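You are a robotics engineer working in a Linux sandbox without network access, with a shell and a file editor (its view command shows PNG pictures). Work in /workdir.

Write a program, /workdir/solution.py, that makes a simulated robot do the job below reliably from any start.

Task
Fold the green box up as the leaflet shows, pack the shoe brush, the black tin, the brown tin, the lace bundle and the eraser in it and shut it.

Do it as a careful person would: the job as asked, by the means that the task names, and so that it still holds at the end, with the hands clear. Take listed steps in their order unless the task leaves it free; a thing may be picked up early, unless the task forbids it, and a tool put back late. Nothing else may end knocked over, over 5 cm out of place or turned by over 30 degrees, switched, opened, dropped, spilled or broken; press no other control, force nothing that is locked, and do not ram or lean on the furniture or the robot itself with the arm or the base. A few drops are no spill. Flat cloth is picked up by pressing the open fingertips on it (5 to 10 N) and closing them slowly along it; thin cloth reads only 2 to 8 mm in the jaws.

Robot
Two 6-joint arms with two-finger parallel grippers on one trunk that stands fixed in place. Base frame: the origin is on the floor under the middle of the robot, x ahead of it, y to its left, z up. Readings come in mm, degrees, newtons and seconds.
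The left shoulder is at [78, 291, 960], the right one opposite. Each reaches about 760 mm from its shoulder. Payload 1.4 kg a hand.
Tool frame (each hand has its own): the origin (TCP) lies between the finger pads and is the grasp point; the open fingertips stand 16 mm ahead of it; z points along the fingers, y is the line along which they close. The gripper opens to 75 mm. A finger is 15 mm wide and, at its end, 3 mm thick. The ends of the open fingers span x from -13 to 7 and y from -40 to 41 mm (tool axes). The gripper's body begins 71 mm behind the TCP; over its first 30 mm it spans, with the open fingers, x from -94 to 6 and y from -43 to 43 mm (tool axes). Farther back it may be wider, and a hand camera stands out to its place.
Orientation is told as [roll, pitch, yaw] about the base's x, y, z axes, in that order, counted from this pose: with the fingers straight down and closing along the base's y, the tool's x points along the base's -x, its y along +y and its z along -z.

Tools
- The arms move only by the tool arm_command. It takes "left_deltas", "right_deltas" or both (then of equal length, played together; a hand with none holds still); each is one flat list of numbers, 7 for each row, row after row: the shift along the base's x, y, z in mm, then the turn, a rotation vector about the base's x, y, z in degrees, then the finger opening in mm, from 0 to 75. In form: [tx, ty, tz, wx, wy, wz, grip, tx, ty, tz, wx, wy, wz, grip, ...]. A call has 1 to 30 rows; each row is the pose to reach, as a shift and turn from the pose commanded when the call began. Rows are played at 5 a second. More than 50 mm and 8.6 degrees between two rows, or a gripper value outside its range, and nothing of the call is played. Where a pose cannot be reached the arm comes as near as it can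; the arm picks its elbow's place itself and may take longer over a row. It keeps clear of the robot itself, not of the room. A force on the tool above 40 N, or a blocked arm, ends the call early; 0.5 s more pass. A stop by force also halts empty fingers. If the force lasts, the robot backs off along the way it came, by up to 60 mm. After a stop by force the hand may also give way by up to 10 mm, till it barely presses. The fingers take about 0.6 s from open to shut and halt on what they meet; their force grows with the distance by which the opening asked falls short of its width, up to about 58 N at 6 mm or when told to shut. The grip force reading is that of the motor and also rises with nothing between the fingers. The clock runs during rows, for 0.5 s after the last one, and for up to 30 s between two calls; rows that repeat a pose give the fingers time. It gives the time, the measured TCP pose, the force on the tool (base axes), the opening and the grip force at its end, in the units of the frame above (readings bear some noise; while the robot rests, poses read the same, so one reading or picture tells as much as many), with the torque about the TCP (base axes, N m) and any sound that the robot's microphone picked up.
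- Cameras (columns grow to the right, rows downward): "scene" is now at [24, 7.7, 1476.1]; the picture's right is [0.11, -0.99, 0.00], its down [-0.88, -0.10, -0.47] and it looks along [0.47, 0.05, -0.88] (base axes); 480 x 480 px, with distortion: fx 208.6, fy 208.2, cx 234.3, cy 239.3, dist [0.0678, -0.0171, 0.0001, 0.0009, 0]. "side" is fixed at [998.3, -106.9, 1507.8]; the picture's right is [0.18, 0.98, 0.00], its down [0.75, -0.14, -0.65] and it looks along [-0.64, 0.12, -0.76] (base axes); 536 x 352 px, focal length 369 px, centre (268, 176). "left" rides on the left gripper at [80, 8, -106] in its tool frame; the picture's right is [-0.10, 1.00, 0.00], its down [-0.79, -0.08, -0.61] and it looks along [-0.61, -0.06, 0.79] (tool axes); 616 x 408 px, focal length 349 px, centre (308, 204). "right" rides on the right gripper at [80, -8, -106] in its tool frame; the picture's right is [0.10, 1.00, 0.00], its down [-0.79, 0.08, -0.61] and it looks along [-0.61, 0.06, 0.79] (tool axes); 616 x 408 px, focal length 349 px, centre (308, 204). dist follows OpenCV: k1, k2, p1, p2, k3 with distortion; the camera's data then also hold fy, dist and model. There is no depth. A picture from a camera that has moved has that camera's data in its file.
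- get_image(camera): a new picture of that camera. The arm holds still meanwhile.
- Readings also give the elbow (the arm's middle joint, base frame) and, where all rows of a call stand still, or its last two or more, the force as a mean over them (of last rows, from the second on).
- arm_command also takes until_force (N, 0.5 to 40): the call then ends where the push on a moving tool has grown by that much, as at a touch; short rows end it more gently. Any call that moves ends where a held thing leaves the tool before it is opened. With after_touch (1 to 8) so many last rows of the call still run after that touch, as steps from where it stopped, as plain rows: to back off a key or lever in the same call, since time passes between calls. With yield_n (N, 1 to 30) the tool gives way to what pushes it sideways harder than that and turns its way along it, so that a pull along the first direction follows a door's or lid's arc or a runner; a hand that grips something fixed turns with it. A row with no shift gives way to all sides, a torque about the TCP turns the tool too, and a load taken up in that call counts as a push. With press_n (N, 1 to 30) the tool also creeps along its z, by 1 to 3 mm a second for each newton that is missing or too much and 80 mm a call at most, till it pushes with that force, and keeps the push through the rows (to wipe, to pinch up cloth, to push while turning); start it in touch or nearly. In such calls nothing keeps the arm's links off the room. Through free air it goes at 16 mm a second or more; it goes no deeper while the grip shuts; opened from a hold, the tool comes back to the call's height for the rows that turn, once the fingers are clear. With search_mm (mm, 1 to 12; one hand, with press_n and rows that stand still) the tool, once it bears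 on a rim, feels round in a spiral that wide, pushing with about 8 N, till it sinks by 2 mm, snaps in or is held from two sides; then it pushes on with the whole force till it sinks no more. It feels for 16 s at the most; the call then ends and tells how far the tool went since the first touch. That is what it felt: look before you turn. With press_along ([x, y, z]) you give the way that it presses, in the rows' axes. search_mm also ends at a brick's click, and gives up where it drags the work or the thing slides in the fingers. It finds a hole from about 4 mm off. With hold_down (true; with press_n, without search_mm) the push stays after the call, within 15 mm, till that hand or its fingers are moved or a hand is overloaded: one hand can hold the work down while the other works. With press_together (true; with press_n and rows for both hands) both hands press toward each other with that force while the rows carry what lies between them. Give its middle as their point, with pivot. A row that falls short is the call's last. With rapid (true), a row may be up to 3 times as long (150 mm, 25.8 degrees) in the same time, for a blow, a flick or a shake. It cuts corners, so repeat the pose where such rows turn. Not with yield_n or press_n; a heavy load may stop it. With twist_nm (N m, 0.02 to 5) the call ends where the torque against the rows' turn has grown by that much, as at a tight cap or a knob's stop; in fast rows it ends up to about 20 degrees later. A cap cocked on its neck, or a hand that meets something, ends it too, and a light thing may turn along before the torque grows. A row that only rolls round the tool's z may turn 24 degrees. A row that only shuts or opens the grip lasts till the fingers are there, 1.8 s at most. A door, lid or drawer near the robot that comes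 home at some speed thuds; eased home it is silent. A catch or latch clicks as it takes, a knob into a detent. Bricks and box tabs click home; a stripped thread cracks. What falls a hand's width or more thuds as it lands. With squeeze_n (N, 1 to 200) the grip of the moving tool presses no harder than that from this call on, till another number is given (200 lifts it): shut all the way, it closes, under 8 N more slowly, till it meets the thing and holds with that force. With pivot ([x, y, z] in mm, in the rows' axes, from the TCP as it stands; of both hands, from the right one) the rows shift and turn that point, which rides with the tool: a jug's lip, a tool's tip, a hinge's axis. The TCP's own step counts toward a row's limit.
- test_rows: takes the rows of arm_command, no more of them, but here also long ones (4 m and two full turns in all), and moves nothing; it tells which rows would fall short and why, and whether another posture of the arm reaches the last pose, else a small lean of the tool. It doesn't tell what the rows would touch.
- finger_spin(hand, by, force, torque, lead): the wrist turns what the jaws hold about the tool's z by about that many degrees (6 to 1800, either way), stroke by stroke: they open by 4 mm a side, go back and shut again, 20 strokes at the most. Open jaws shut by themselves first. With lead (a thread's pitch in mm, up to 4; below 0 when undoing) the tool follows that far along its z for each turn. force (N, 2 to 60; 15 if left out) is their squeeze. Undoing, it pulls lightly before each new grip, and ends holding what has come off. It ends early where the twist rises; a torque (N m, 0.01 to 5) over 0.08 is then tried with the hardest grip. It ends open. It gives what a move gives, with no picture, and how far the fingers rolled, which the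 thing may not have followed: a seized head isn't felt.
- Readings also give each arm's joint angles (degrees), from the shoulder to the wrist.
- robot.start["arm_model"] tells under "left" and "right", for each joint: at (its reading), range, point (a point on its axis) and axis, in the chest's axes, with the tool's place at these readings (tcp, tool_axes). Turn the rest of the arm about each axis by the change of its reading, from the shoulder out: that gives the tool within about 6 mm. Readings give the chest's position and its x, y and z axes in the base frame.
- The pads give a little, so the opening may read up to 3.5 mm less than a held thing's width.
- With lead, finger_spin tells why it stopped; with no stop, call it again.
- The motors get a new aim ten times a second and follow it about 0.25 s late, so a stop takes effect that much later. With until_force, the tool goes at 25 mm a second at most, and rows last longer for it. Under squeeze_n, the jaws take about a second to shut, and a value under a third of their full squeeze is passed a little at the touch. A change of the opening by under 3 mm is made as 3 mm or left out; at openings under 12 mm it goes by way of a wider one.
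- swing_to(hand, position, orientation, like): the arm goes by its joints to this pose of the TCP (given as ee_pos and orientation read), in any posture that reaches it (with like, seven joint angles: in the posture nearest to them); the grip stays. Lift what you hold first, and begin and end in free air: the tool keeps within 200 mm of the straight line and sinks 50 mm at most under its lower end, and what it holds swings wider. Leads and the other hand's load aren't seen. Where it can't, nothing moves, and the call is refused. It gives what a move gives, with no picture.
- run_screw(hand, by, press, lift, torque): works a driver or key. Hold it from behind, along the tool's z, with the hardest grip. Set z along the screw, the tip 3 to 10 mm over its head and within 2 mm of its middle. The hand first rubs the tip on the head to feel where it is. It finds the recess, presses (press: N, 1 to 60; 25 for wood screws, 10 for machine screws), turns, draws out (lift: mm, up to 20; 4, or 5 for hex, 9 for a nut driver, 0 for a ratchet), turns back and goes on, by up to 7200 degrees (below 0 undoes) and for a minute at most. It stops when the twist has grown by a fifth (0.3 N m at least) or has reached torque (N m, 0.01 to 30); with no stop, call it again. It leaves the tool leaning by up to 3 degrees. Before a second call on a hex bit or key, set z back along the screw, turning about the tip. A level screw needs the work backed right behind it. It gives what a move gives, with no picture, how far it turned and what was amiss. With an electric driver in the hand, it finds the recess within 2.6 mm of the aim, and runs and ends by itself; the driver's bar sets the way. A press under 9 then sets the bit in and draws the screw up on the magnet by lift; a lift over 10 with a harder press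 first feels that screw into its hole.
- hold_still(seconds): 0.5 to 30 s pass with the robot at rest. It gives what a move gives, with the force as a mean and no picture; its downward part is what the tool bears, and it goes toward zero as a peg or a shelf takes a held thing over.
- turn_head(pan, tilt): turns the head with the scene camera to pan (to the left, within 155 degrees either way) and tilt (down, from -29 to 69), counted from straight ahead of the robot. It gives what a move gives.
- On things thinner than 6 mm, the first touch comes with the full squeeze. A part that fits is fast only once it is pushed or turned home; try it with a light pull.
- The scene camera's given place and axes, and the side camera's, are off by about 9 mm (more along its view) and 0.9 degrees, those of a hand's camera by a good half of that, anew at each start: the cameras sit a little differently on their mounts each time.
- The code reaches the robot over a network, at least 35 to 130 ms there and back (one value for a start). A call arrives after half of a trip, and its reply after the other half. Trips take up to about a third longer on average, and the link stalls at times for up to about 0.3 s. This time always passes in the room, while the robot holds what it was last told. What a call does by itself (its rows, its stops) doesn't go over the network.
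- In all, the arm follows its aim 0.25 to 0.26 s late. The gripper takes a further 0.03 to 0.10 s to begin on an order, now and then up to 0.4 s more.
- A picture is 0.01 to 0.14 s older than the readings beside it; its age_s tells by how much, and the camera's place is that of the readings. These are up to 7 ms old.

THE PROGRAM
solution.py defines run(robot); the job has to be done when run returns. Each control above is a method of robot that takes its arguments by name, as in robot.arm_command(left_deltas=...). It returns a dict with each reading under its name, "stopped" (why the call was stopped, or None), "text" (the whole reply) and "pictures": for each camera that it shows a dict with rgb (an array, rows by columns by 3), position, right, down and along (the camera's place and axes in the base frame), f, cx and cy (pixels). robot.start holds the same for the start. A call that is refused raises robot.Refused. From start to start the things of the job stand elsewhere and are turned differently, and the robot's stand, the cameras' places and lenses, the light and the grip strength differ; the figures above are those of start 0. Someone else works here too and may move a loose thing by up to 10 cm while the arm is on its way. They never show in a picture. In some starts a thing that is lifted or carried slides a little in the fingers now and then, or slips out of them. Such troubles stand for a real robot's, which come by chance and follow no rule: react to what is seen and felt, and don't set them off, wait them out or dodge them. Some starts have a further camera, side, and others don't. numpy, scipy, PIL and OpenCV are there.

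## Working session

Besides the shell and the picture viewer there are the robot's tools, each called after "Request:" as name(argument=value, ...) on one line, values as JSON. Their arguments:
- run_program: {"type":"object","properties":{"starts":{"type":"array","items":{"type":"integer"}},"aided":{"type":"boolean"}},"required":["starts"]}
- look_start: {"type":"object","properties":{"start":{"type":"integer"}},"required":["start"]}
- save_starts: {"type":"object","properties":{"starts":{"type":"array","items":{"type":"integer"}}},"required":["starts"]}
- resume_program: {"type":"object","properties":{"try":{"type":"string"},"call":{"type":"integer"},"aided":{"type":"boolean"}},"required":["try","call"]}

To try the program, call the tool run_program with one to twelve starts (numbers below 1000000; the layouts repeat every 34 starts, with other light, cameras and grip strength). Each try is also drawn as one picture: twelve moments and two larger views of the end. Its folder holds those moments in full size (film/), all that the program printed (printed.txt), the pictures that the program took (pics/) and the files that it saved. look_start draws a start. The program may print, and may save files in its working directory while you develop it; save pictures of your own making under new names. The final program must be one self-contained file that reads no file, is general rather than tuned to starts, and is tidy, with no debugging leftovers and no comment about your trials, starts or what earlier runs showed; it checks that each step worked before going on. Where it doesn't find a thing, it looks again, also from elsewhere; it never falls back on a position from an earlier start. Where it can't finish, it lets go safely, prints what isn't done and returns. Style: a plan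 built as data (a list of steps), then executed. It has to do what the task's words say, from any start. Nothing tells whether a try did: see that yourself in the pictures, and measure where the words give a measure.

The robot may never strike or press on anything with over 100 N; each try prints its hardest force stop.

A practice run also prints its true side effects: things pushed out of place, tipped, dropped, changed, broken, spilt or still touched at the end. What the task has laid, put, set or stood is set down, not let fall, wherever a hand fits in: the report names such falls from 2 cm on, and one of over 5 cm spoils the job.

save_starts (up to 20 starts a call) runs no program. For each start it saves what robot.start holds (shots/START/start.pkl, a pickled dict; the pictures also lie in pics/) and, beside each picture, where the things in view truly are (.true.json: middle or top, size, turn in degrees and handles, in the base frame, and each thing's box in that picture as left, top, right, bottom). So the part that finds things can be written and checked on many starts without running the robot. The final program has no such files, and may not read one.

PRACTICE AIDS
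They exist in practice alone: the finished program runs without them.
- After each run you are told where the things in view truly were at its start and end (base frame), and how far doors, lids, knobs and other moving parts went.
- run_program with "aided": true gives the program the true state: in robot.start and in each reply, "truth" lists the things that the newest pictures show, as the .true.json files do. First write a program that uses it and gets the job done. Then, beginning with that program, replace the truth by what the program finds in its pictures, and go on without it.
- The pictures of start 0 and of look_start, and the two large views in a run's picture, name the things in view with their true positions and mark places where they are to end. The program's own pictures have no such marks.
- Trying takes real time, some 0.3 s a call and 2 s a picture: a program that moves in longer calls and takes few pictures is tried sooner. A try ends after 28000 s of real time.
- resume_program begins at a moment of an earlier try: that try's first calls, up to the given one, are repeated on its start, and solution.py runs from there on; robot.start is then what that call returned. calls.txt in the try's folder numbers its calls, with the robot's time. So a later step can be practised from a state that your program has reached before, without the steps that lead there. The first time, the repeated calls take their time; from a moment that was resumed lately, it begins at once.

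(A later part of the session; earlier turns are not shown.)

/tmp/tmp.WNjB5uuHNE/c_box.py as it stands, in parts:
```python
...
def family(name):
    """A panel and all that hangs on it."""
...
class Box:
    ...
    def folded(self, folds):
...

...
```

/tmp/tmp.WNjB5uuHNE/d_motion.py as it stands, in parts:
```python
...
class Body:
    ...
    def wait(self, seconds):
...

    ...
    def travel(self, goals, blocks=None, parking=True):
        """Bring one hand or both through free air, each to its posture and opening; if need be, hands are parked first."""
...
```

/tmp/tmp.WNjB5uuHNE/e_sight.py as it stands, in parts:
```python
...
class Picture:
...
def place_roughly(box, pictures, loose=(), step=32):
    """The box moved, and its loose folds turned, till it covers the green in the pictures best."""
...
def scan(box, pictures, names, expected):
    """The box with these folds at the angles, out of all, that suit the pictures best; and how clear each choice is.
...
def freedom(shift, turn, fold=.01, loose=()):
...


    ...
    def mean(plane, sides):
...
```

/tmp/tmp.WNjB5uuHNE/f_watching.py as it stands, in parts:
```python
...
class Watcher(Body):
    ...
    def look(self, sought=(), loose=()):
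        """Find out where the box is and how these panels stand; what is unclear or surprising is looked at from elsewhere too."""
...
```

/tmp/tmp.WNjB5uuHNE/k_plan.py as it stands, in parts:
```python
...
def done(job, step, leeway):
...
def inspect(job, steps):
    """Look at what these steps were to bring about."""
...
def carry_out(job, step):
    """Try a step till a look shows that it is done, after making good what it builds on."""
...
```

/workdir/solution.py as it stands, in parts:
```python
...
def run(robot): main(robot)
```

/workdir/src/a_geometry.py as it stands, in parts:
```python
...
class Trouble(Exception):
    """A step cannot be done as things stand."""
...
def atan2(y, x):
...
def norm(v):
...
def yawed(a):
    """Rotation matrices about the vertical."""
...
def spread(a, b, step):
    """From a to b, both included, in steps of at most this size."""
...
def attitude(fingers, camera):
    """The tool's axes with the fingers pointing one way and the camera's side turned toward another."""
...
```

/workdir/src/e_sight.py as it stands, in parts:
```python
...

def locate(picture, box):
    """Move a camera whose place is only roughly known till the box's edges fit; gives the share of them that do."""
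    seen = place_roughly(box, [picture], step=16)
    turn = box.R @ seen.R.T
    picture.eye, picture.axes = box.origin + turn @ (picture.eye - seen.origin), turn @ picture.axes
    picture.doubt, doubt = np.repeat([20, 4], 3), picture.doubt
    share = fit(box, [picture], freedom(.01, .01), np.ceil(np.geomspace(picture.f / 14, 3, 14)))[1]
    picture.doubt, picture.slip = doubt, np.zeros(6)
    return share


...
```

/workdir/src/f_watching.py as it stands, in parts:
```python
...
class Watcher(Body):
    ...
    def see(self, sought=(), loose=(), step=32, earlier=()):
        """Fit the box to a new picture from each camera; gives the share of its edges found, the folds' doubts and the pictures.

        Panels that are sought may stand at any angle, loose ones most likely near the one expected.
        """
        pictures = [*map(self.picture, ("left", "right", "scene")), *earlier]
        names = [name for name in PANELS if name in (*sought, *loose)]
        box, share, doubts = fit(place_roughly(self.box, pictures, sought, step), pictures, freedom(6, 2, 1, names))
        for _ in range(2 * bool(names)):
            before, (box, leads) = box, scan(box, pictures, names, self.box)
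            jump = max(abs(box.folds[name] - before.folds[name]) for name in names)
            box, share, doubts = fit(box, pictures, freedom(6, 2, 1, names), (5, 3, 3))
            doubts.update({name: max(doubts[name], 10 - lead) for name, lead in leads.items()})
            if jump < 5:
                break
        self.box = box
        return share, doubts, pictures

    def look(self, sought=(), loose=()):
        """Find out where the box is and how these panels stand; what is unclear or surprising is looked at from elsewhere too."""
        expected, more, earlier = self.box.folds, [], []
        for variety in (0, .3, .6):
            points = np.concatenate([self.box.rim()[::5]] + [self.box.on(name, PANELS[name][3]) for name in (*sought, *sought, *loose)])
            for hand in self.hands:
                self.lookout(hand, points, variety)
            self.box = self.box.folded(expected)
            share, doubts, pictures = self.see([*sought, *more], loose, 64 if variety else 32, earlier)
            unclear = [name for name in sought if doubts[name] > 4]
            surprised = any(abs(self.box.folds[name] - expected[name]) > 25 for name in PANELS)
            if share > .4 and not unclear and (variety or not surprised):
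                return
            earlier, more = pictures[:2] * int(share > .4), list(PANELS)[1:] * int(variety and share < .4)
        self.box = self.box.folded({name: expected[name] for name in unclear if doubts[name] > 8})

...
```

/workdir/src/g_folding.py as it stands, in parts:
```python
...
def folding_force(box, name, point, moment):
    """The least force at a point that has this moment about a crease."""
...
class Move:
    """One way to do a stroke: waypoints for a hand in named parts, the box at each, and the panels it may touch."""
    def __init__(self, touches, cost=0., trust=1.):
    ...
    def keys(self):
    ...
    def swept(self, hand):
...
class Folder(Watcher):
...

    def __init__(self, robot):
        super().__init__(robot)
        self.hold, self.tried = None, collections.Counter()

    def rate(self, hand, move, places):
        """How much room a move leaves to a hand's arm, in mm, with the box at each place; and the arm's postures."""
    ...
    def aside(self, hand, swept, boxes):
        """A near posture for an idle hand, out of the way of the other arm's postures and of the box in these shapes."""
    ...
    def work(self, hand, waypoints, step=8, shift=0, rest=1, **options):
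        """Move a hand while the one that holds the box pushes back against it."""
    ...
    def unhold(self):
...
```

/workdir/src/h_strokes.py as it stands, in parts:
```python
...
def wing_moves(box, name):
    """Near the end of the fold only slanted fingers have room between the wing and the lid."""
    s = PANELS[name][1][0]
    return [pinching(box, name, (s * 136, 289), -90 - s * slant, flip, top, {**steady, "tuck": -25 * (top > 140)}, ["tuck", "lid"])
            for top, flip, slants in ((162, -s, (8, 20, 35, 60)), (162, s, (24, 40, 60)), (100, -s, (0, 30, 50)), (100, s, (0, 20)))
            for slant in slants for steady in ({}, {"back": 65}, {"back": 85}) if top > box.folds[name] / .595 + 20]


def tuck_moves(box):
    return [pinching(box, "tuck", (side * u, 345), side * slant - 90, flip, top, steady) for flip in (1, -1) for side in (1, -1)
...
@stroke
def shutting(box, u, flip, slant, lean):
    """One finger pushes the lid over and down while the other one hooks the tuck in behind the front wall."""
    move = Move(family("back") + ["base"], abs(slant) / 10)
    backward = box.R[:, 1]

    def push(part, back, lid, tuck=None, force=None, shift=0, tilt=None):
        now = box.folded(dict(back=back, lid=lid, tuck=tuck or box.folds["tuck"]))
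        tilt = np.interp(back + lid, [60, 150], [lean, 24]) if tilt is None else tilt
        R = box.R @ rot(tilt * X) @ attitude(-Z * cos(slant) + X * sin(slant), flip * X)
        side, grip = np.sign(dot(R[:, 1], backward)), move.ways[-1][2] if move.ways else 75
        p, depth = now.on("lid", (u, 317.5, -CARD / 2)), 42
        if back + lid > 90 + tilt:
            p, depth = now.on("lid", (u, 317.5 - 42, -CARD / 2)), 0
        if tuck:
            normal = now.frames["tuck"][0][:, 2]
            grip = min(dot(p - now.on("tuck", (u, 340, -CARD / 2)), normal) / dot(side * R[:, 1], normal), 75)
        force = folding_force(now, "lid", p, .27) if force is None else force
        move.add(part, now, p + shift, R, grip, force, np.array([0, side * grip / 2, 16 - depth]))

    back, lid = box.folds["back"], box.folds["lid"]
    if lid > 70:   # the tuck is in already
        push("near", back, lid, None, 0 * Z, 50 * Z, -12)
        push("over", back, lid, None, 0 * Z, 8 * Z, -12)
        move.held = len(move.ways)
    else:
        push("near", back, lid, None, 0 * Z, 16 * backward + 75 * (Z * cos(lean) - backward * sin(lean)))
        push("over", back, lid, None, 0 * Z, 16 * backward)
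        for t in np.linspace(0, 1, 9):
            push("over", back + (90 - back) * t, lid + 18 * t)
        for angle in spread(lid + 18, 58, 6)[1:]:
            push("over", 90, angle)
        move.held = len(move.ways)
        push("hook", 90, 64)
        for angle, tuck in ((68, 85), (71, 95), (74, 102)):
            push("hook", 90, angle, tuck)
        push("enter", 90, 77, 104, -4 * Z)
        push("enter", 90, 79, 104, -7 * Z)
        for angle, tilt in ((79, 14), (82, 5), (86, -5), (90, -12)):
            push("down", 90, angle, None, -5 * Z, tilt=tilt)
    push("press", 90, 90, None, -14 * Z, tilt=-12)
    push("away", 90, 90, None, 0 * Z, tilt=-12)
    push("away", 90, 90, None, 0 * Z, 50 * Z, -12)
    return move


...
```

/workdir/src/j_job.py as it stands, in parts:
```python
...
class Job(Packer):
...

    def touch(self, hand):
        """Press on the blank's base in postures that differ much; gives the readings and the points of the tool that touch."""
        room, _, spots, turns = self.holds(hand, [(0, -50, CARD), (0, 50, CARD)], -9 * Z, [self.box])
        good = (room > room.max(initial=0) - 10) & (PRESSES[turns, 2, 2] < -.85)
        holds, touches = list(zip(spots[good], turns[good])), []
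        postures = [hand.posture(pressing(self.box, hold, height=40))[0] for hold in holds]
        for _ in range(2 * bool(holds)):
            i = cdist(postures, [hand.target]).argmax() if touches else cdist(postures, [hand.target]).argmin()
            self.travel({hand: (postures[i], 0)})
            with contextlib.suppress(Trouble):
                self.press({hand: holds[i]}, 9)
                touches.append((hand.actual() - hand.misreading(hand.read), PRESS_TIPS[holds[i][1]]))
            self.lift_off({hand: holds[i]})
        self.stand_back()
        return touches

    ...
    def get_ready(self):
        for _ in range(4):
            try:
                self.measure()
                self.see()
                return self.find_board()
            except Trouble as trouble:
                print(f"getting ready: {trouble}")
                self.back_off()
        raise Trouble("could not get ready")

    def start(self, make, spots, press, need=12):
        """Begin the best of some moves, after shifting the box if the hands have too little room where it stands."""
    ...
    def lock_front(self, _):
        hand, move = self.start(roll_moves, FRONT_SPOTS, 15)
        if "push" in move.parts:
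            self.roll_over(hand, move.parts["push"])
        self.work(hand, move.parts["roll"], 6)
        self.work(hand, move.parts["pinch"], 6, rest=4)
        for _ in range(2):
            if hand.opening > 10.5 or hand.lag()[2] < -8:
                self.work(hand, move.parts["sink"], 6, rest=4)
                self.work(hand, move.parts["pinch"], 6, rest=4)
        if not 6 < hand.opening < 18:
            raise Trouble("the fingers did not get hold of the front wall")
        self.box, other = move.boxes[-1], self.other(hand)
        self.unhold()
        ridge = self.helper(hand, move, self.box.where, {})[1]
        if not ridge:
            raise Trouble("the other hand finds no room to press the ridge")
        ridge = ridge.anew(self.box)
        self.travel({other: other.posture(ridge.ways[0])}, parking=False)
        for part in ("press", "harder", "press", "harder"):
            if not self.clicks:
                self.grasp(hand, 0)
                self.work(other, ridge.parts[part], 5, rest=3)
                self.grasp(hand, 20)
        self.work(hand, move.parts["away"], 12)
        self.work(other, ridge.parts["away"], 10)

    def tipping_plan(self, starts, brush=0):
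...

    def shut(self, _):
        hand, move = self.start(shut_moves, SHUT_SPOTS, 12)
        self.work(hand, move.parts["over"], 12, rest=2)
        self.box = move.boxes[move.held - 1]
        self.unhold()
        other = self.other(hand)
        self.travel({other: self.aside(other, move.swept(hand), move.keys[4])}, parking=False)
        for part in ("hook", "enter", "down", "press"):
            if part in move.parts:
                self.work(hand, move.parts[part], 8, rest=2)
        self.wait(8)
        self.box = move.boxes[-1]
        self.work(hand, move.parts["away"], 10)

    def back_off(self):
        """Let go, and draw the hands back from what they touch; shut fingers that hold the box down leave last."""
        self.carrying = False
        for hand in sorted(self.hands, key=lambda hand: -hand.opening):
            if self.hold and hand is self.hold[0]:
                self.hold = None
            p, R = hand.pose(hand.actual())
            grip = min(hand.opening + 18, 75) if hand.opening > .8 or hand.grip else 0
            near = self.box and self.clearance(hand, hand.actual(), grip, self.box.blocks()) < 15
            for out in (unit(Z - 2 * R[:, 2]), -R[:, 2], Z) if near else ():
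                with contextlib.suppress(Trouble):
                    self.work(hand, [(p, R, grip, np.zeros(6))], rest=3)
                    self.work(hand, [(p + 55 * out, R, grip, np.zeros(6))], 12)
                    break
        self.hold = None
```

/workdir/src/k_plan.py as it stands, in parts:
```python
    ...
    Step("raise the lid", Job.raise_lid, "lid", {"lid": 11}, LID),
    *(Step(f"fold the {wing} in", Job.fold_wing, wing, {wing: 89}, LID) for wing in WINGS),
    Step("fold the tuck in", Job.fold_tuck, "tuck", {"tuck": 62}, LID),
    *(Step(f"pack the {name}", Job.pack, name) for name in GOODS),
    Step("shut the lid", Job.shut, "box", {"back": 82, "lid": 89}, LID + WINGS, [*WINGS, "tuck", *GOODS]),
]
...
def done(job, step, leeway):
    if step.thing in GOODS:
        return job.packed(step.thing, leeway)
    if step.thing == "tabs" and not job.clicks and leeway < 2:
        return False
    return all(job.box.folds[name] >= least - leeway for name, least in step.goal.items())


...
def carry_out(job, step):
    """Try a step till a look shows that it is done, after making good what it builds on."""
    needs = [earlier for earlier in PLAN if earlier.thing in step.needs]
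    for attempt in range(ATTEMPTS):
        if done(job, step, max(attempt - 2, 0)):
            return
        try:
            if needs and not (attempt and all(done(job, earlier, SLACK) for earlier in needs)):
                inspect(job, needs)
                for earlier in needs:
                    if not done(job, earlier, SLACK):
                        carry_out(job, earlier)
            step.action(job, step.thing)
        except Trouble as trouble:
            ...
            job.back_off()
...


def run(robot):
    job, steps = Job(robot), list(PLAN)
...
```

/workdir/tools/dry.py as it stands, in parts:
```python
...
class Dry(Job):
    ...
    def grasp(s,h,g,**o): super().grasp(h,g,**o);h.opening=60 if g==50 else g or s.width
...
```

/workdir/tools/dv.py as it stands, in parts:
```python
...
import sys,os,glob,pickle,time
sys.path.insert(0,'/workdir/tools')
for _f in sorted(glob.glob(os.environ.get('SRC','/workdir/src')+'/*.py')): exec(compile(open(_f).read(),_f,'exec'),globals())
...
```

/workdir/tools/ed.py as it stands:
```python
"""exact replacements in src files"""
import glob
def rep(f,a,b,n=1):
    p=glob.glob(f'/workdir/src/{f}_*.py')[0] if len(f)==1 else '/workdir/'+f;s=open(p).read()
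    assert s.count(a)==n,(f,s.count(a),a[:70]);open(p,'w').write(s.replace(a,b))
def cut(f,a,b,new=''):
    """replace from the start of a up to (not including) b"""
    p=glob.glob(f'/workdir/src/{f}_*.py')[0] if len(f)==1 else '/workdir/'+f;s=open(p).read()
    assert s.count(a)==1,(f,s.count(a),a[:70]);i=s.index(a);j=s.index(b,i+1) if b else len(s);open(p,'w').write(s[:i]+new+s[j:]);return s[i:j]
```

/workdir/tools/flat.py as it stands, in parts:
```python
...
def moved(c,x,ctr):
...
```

```bash
cd /workdir; for d in runs/0[67]* runs/080*; do echo "$(basename $d) $(date -r $d +%H:%M) $(grep -E '^[0-9]+ ' $d/log.txt 2>/dev/null| sed -E 's/^([0-9]+) .* (#[0-9]+) .*real=([0-9]+).*/\1\2/' | sed -n '1p;$p' | tr '\n' ' ') $(tail -1 $d/printed.txt | cut -c1-50)"; done; awk '{n=substr($1,2)+0} n>=1026&&n<=1040' runs/082_start0/detail.txt | sed 's/  */ /g; s/\[ /[/g' | sed -E 's/ dev \[[^]]*\]//g'| cut -c1-125; sed -n 128,215p src/d_motion.py
```

```text
060_start12 09:22  #4 end 488.0 42.0 41.0 (0, 741.0) lid=19.5 tuck=0.
061_start12 09:30  #17 end 458.0 83.0 83.0 (0, 741.0) back=37.9 lid=1
062_start12 09:41  #22 end 440.0 113.0 19.0 (0, 741.0) back=11.4 lid=
063_start12 09:45  dv.Trouble: no clear way for the right hand
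064_start12 09:51  dv.Trouble: a move was cut short: left hand out of
065_start12 10:02  dv.Trouble: a move was cut short: right hand out o
066_start12 10:13  #35 end 364.0 167.0 22.0 (0, 741.0) back=87.8 lw=9
067_start12 10:26  box [-12.5   8.6   1.5] 5.75816673 20
067_start5 10:24  dv.Trouble: the blank is nowhere to be seen
068_start0 10:36  dv.Trouble: the arms could not be measured on the 
068_start14 10:31  dv.Trouble: a move was cut short: stopped in row 1
068_start20 10:31  dv.Trouble: a move was cut short: stopped in row 1
068_start27 10:31  dv.Trouble: a move was cut short: stopped in row 1
068_start33 10:31  dv.Trouble: a move was cut short: stopped in row 2
068_start5 10:32  dv.Trouble: a move was cut short: stopped in row 1
068_start7 10:31  dv.Trouble: a move was cut short: stopped in row 1
068_start8 10:32  box [-0.3  0.6 -0.4] 6.246470457 20 [ 26.  121.1 3
069_start1 11:52 0#70 2#222  finished t=574 real=913
069_start12 11:51 0#54 2#186  finished t=538 real=847
069_start2 11:52 0#50 2#219  finished t=565 real=902
070_start1 12:09  crash at 18 t=443 real=760
070_start12 12:07  crash at 18 t=374 real=657
070_start2 12:08  crash at 18 t=414 real=721
070_start3 12:08  crash at 18 t=397 real=693
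071_start3 12:20  finished t=261 real=362
072_start1 12:51 0#219 1#271  stopped at 1: could not raise the left side t=974 
072_start12 12:30  stopped at -1: a move was cut short: stopped in ro
072_start2 12:47 0#73 1#190  stopped at 1: could not raise the left side t=783 
072_start3 13:17 0#63 13#697  stopped at 13: could not pack the shoe brush t=171
073_start1 13:32 0#73 0#73  stopped at 0: could not bend the right side off th
073_start12 13:34 0#85 0#85  stopped at 0: could not bend the right side off th
073_start2 13:39 0#78 2#175  stopped at 2: could not bend the left side off the
074_start12 13:44  finished t=205 real=38
075_start12 13:46  finished t=253 real=115
076_start12 13:51  finished t=279 real=157
077_start3 14:46 15#697 15#697  stopped at 15: could not pack the shoe brush t=215
078_start3 15:05 15#708 15#708  stopped at 15: could not pack the shoe brush t=172
079_start3 15:21 15#708 17#775  stopped at 17: could not pack the brown tin t=1952
080_start3 15:26 40 now lean 40.2 tip 2.0 camball 36.3 [-2.4, 1.0, 10.5] 60 now lean 57.6 tip 8.6 camball -4.3 [0.3, -6.4, 29.6]  stopped at -1: a move was cut short: stopped in ro
#1026 l lag [7.4 -26.5 -18.1] F [0. -1.1 -1.7] g75.0/0 | r lag [-2. 3. 8.8] F [-0. 0.8 -12. ] g0.0/44 |
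#1027 r lag [-1.3 -1.7 1.5] F [0. 0. 0.] g0.0/45 |
#1028 r lag [-3.1 -2.8 2.5] F [0. 0. 0.] g0.0/44 |
#1029 l lag [-1.8 -28.8 -43.2] F [0. -0.6 -2. ] g49.0/4 |
#1030 l lag [-2.4 -29.9 -54.1] F [0. 0. -7.] g47.7/17 |
#1031 l lag [3.7 -68.1 -40. ] F [0. 0. -5.] g48.2/23 |
#1032 l lag [6.4 -68.5 -35.5] F [0. 0. -14.] g48.2/23 |
#1035 l lag [-4.4 -3.1 -7.5] F [0. 0. 0.] g46.1/0 |
#1036 l lag [-1.3 0.3 0.5] F [0. 0. 0.] g75.0/0 |
#1037 r lag [-1.1 1.1 -0.8] F [0. 0. 0.] g75.0/0 |
        self.carrying, self.clicks = False, 0

    def other(self, hand):
        return self.right if hand is self.left else self.left

    def take_in(self, reply):
        self.reply = reply
        self.clicks += sum(line.count("click") for line in reply["text"].split("\n") if line.startswith("heard"))
        for hand in self.hands:
            hand.note(reply)

    def wait(self, seconds):
        self.take_in(self.robot.hold_still(seconds=seconds))

    def play(self, tracks, **options):
        """Play rows for one hand or both. Card that comes and goes between open fingers is no reason to stop."""
        count = max(map(len, tracks.values()))
        commands = np.array([h.commands(tracks[h] + tracks[h][-1:] * (count - len(tracks[h]))) if h in tracks
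                             else [np.r_[h.command, h.grip]] * count for h in self.hands])
        while commands.size:
            commands = np.concatenate([[[np.r_[h.command, c[0, 6]]] for h, c in zip(self.hands, commands)], commands], 1)
            poses = [h.chain(c[:, :6])[:2] for h, c in zip(self.hands, commands)]
            sizes = np.max([np.maximum(norm(np.diff(p, axis=0)) / 46, norm(rotvec(R[1:] @ R[:-1].swapaxes(1, 2))) / 8)
                            for p, R in poses], 0)
            times = np.concatenate([[0]] + [i + np.linspace(0, 1, int(size) + 2)[1:] for i, size in enumerate(sizes)])
            commands = interp1d(range(commands.shape[1]), commands, axis=1)(times)
            deltas = {}
            for hand, c in zip(self.hands, commands[:, :31]):
                p, R = hand.chain(c[:, :6])[:2]
                deltas[hand.name + "_deltas"] = np.c_[p - p[0], rotvec(R @ R[0].T), np.clip(c[:, 6], 0, 75)][1:].ravel().tolist()
                hand.command = c[-1, :6]
            self.take_in(self.robot.arm_command(**deltas, **options))
            stopped = self.reply["stopped"] or ""
            short = [line for line in self.reply["text"].split("\n") if "out of reach" in line and any(
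                float(mm) > 12 or float(degrees) > 7 for mm, degrees in re.findall(r"short by ([\d.]+) mm and ([\d.]+)", line))]
            if "left the tool" in stopped and not self.carrying and not short:
                for hand in self.hands:
                    hand.command = hand.read
                row = re.search(r"row (\d+)", stopped)
                commands = commands[:, min(int(row[1]) if row else 30, 30, len(times) - 1):]
            elif stopped or short:
                for hand in self.hands:
                    hand.let_be() if stopped or any(line.startswith(hand.name) for line in short) else hand.stay()
                raise Trouble(f"a move was cut short: {stopped or short[0]}")
            else:
                commands = commands[:, 31:]

    def move(self, ways, step=30, turn=6., rest=1, **options):
        """Move one hand or both straight through their waypoints."""
        tracks = {hand: hand.line(waypoints, step, turn) for hand, waypoints in ways.items()}
        self.play({hand: rows + rows[-1:] * rest for hand, rows in tracks.items()}, **options)

    def grasp(self, hand, grip, **options):
        self.play({hand: [(hand.target, grip, hand.wrench)] * 5}, **options)

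    def clearance(self, hand, a, grip, blocks, others=None):
        """How far an arm in these postures stays from the furniture, the table, the blocks and the other arm."""
        balls = hand.balls(a, grip)
        free = np.minimum(gaps(balls, self.furniture + [TABLETOP] + blocks).min(-1), tucked(balls) - 10)
        return free if others is None else np.minimum(free, between(balls, others) - 10)

    def route(self, hand, start, goal, width, blocks, others):
        """The postures on the shortest of many detours that keeps clear of everything, if there is one."""
        weights = np.array([1, 1, 1, .8, .7, .6])

        def raised(a, height):
            p, R = hand.pose(a)
            return hand.solve(p + height * Z, R)

        def through(stops):
            legs = [np.linspace(a, b, int(abs((b - a) * weights).max() / 3) + 2)[1:] for a, b in zip(stops, stops[1:])]
            return np.concatenate(legs)

        def routes():
            yield [start, goal]
            random = np.random.default_rng(0)
            ups, downs = ([raised(a, height) for height in (0, 40, 90, 160, 240)] for a in (start, goal))
            ups, downs = ([a for a in these if hand.room(a) > 0] or these[:1] for these in (ups, downs))
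            detours = (start + goal) / 2 + random.normal(size=(160, 6)) * [35, 25, 25, 20, 20, 20] - [0, 15, 0, 0, 0, 0]
            found = [[start, a, b, goal] for a, b in itertools.product(ups, downs)]
            found += [[start, random.choice(ups[:3]), a, random.choice(downs[:3]), goal] for a in detours if hand.room(a) > 0]
            yield from sorted(found, key=lambda stops: abs(np.diff(stops, axis=0) * weights).max(1).sum())

        ends = self.clearance(hand, np.array([start, goal]), width, blocks, others)
        best, best_margin = None, -99
        for stops in routes() if between(hand.balls(goal, width)[None], others)[0] > 0 else ():
            path = through(stops)
            gone = np.arange(1, len(path) + 1)
```

```bash
cd /workdir; cat > /tmp/e.py <<'E'
import sys;sys.path.insert(0,'/workdir/tools')
from ed import *
cut('h','@stroke\ndef shutting','','''@stroke
def shutting(box, u, flip, slant, lean):
    """One finger pushes the lid over and down; the other one bends the tuck in, so that it goes behind the front wall.

    The fingertips keep their places on the lid and on the tuck meanwhile: the hand rolls as the fingers close.
    """
    move = Move(family("back") + ["base"], abs(slant) / 10)
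    back, lid, tuck = (box.folds[name] for name in ("back", "lid", "tuck"))
    depth, reach = 37, 25   # how far from the tuck's crease the fingertips touch the lid and the tuck

    def push(part, back, lid, tilt, grip, force=None, bend=tuck, off=0, up=0):
        now = box.folded(dict(back=back, lid=lid, tuck=bend))
        R = box.R @ rot(tilt * X) @ attitude(-Z * cos(slant) + X * sin(slant), flip * X)
        side, inset = np.sign(dot(R[:, 1], box.R[:, 1])), depth * (back + lid < 90 + tilt)
        p = now.on("lid", (u, 317.5 - depth + inset, -CARD / 2))
        force = folding_force(now, "lid", p, .25) if force is None else -force * Z
        move.add(part, now, p + off * side * R[:, 1] - up * R[:, 2], R, grip, force, np.array([0, side * grip / 2, 16 - inset]))

    def hook(part, lid, bend, force=None):
        along, across = depth + reach * cos(bend), reach * sin(bend)
        push(part, 90, lid, min(atan2(across, along) - 90 + lid, 30), np.hypot(along, across) + 1, force, bend)

    if lid > 70:   # the tuck is in already
        push("near", back, lid, -12, 54, 0, up=50)
        push("over", back, lid, -12, 54, 0, up=8)
        move.held = len(move.ways)
    else:
        tilt = np.clip(back + lid - 90, lean, 8)
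        push("near", back, lid, tilt, 75, 0, off=14, up=85)
        push("meet", back, lid, tilt, 75, 0, off=14)
        path = [(back + (90 - back) * t, lid + min(18, 56 - lid) * t) for t in np.linspace(0, 1, 9)]
        for now in path + [(90, angle) for angle in spread(path[-1][1], 61, 6)[1:]]:
            push("over", *now, np.interp(sum(now), [back + lid, 151], [tilt, -3]), 75)
        move.held = len(move.ways)
        for t in np.linspace(0, 1, 8):
            hook("hook", 62 + 6 * t, 62 + 66 * t)
        for angle, force in ((72, 2), (77, 3), (82, 4)):
            hook("enter", angle, 128, force)
        for angle, tilt, grip in ((82, 22, 39), (83, 12, 54), (86, 0, 54), (90, -12, 54)):
            push("down", 90, angle, tilt, grip, 5, 90)
    push("press", 90, 90, -12, 54, 14, 86)
    push("away", 90, 90, -12, 54, 0, 86)
    push("away", 90, 90, -12, 54, 0, 86, up=50)
    return move


def shut_moves(box):
    return [shutting(box, u, flip, slant, lean) for u in (-50, 0, 50) for flip in (1, -1) for slant in (0, -15, 15) for lean in (-20, -5)]
''')
rep('h','if top > box.folds[name] / .595 + 20]\n\n\ndef tuck','if top > min(box.folds[name] / .595 + 20, 150)]\n\n\ndef tuck')
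cut('j','    def shut(self, _):','    def back_off','''    def shut(self, _):
        hand, move = self.start(shut_moves, SHUT_SPOTS, 12)
        other = self.other(hand)
        try:
            for part in ("meet", "over", "hook", "enter", "down"):
                if part in move.parts:
                    self.work(hand, move.parts[part], 12 if self.hold else 7, rest=3, squeeze_n=13)
                if norm(hand.lag()) > 24:
                    raise Trouble("the lid does not follow the fingers")
                if part == "over":
                    self.box = move.boxes[move.held - 1]
                    self.unhold()
                    self.travel({other: self.aside(other, move.swept(hand), move.keys[4])}, parking=False)
        except Trouble:
            if not self.hold and "hook" in move.parts:   # the open fingers let the lid come up before they leave it
                self.box = self.box.folded(dict(back=50, lid=50))
                parts = move.anew(self.box).parts
                self.grasp(hand, 75)
                self.work(hand, parts["over"][::-1] + parts["meet"] + parts["near"], 12)
            raise
        self.work(hand, move.parts["press"], 8, rest=2)
        self.wait(8)
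        self.box, self.felt["box"] = move.boxes[-1], hand.lag()[2] > -8
        self.work(hand, move.parts["away"], 10, squeeze_n=200)

''')
rep('j','''        self.work(hand, move.parts["away"], 12)
        self.work(other, ridge.parts["away"], 10)
''','''        self.felt["tabs"] = self.clicks > 0
        self.work(hand, move.parts["away"], 12)
        self.work(other, ridge.parts["away"], 10)
''')
rep('j','''    def touch(self, hand):''','''    def __init__(self, robot):
        super().__init__(robot)
        self.felt = {"tabs": False, "box": False}   # whether these were heard or felt to go home

    def touch(self, hand):''')
rep('j','''                    self.work(hand, [(p, R, grip, np.zeros(6))], rest=3)''','''                    self.work(hand, [(p, R, grip, np.zeros(6))], rest=3, squeeze_n=200)''')
rep('k','''    if step.thing == "tabs" and not job.clicks and leeway < 2:
        return False
    return all(job.box.folds[name] >= least - leeway for name, least in step.goal.items())''','''    felt = job.felt.get(step.thing, True) or leeway > 1
    return felt and all(job.box.folds[name] >= least - leeway for name, least in step.goal.items())''')
rep('k','{wing: 89}','{wing: 85}')
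rep('k','{"back": 82, "lid": 89}','{"back": 80, "lid": 83}')
cut('k','    for attempt in range(ATTEMPTS):','def run(','''    for attempt in range(ATTEMPTS + 1):
        try:
            if attempt:
                inspect(job, [step])
            if done(job, step, max(attempt - 2, 0) if attempt < ATTEMPTS else SLACK):
                return
            if attempt == ATTEMPTS:
                break
            if needs and not (attempt and all(done(job, earlier, SLACK) for earlier in needs)):
                inspect(job, needs)
                for earlier in needs:
                    if not done(job, earlier, SLACK):
                        carry_out(job, earlier)
            step.action(job, step.thing)
        except Trouble as trouble:
            print(f"{step.words}: {trouble}")
            job.back_off()
    raise Trouble(f"could not {step.words}")


''')
cut('f','''        box, share, doubts = fit(place_roughly(self.box, pictures, sought, step)''','    def look(','''        starts = [self.box, place_roughly(self.box, pictures, sought, step)]
        best = refine(starts, pictures, names, self.box)
        if best[0] < LOST + .08:   # it may have been turned, about the middle of its outline
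            middle = self.box.rim().mean(0)
            starts = [Box(*(middle + yawed(turn) @ (self.box.origin - middle))[:2], self.box.yaw + turn, self.box.folds) for turn in range(0, 360, 30)]
            starts = [place_roughly(place_roughly(box, pictures, (), 64), pictures, names) for box in starts]
            best = max(best, refine(starts, pictures, names, self.box), key=lambda found: found[0])
        share, box, doubts, pictures = best
        if share > LOST:
            beyond = max(box.folds["back"] - 90, 0)   # the back wall cannot pass its ears
            self.box = box.folded({"back": box.folds["back"] - beyond, "lid": box.folds["lid"] + beyond})
        return share, doubts, pictures

''')
rep('f','''            if share > .4 and not unclear and (variety or not surprised):
                return
            earlier, more = pictures[:2] * int(share > .4), list(PANELS)[1:] * int(variety and share < .4)
''','''            if share > LOST and not unclear and (variety or not surprised):
                return
            earlier, more = (pictures[:2], []) if share > LOST else ([], list(PANELS)[1:] if variety else [])
        if share <= LOST:
            raise Trouble("the box is not seen clearly")
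''')
rep('f','''        self.see()
        if norm((self.box.where - before.where) * [1, 1, 3]) > 14:''','''        if self.see()[0] <= LOST or norm((self.box.where - before.where) * [1, 1, 3]) > 14:''')
rep('f','''PALM = ''','''LOST = .45    # a fit that finds a smaller share of the box's edges than this is not believed
PALM = ''')
rep('e','''def locate(picture, box):''','''def refine(starts, pictures, names, expected):
    """The best fit from one of these boxes with these folds left free: its share, the box, its doubts and the pictures as moved."""
    fits = [(*fit(box, moved, freedom(6, 2, 1, names)), moved) for box in starts for moved in [list(map(copy.copy, pictures))]]
    box, share, doubts, pictures = max(fits, key=lambda found: found[1])
    for _ in range(2 * bool(names)):
        before, (box, leads) = box, scan(box, pictures, names, expected)
        jump = max(abs(box.folds[name] - before.folds[name]) for name in names)
        box, share, doubts = fit(box, pictures, freedom(6, 2, 1, names), (5, 3, 3))
        doubts.update({name: max(doubts[name], 10 - lead) for name, lead in leads.items()})
        if jump < 5:
            break
    return share, box, doubts, pictures


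def locate(picture, box):''')
E
./py /tmp/e.py; cat tools/seetest.py | head -40; grep -h -o "see 0\.[0-5][0-9] p[0-9]*.*" runs/082_start{2,5,8,10,12,14,17,24,29}/log.txt | cut -c1-130 | head -30
```

```text
from rep import *
S=pickle.load(open('/tmp/seeset.pkl','rb'));reps={};k,n=int(sys.argv[1]),int(sys.argv[2]);bad=0;uns=0;tot=0;t0=time.process_time()
for run,i,step in S[k::n]:
    if run not in reps: reps={run:Rep(run)}
    R=reps[run];st=PLAN[step];B=R.goto(i);t=R.box(i+2);prior=B.box
    share,doubts=B.see(st.goal,st.loose)[:2];names=list(dict.fromkeys([*st.goal,*st.loose]));tot+=1
    e={m:B.box.folds[m]-t.folds[m] for m in names}
    w=[m for m in names if abs(e[m])>(16 if m in('top','inner') else 6)]
    uns+=any(doubts[m]>=4 for m in st.goal)
    if w and step!=8 and not(step==7 and w[0]=="top"): bad+=1;print(run[9:],i,step,f'{share:.2f}',*[f'{short(m)}={t.folds[m]:.0f}{e[m]:+.0f}({prior.folds[m]:.0f})~{doubts[m]:.0f}' for m in names if m in w or m in st.goal and doubts[m]>=4])
print(uns,bad,'of',tot,'cpu',round(time.process_time()-t0))
see 0.48 p174 [285.  38. -57.] e [11. 10.  1.] TILT 6
see 0.54 p177 [284.  39. -58.] e [ 3. -2.  2.] TILT 4
see 0.38 p320 ~1.4 ~1.6 [336. 197. -38.] e [26. 15. 89.] lid=50+15 tuck=76-9 lw=89-54 rfe=90-9 
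see 0.46 p323 ~3.2 ~3.6 [336. 197. -38.] e [30. 17. 89.] top=90-69 back=48+31 lid=50+21 tuck=76-93 left=91-37 lbe=88-69 rw=90+17 
see 0.45 p326 ~5.4 ~15.0 [336. 197. -38.] e [32. 19. 90.] top=90-69 back=48+20 lid=50+32 tuck=76+3 left=91-39 lbe=88-69 lw=89+3 rw
see 0.39 p329 ~15.0 ~6.3 [336. 197. -38.] e [30. 19. 90.] top=90-69 back=48+23 lid=50+25 tuck=76+12 left=91-39 lbe=88-69 lw=89-42 
see 0.47 p332 ~15.0 ~15.0 [336. 197. -38.] e [24. 17. 90.] top=90-78 lid=50+29 left=91-39 lbe=88-71 rw=90+17 
see 0.18 p346 ~4.4 [394. 161. -58.] e [ 50.  25. 110.] top=90-78 inner=89-77 back=40+48 lid=47+26 tuck=76-83 left=91-40 lbe=87-70 
see 0.22 p349 ~3.9 [394. 161. -58.] e [ 62.  45. 160.] top=90-78 inner=89-77 tuck=76-94 left=91-39 rw=90+17 
```

```bash
cd /workdir; wc src/*; ls tools runs | head -100 | tr '\n' ' '
```

```text
    93    304   2280 src/a_geometry.py
   173   1385   9593 src/b_arm.py
    96    631   4570 src/c_box.py
   251   1561  13057 src/d_motion.py
   446   3464  25293 src/e_sight.py
   241   1842  14891 src/f_watching.py
   336   2517  20118 src/g_folding.py
   390   3206  20665 src/h_strokes.py
   173   1376   9964 src/i_packing.py
   356   1975  17665 src/j_job.py
    75    464   3718 src/k_plan.py
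  2630  18725 141814 total
runs: 003_start0 004_start0 005_start0 005_start12 006_start0 006_start12 007_start12 008_start12 009_start12 010_start12 011_start12 012_start12 013_start12 014_start12 015_start12 016_start12 017_start12 018_start12 019_start12 020_start12 021_start12 022_start12 023_start12 024_start12 025_start12 026_start12 027_start12 028_start12 029_start12 030_start12 031_start12 032_start12 033_start12 034_start12 035_start12 036_start12 037_start12 038_start12 039_start12 040_start12 041_start12 042_start12 043_start12 044_start12 045_start12 046_start12 047_start12 048_start12 049_start12 050_start12 051_start12 052_start12 053_start12 054_start12 055_start12 056_start12 057_start12 058_start12 059_start12 060_start12 061_start12 062_start12 063_start12 064_start12 065_start12 066_start12 067_start12 067_start5 068_start0 068_start14 068_start20 068_start27 068_start33 068_start5 068_start7 068_start8 069_start1 069_start12 069_start2 070_start1 070_start12 070_start2 070_start3 071_start3 072_start1 072_start12 072_start2 072_start3 073_start1 073_start12 073_start2 074_start12 075_start12 076_start12 077_start3 078_start3 079_start3 080_start3 081_start0 
```

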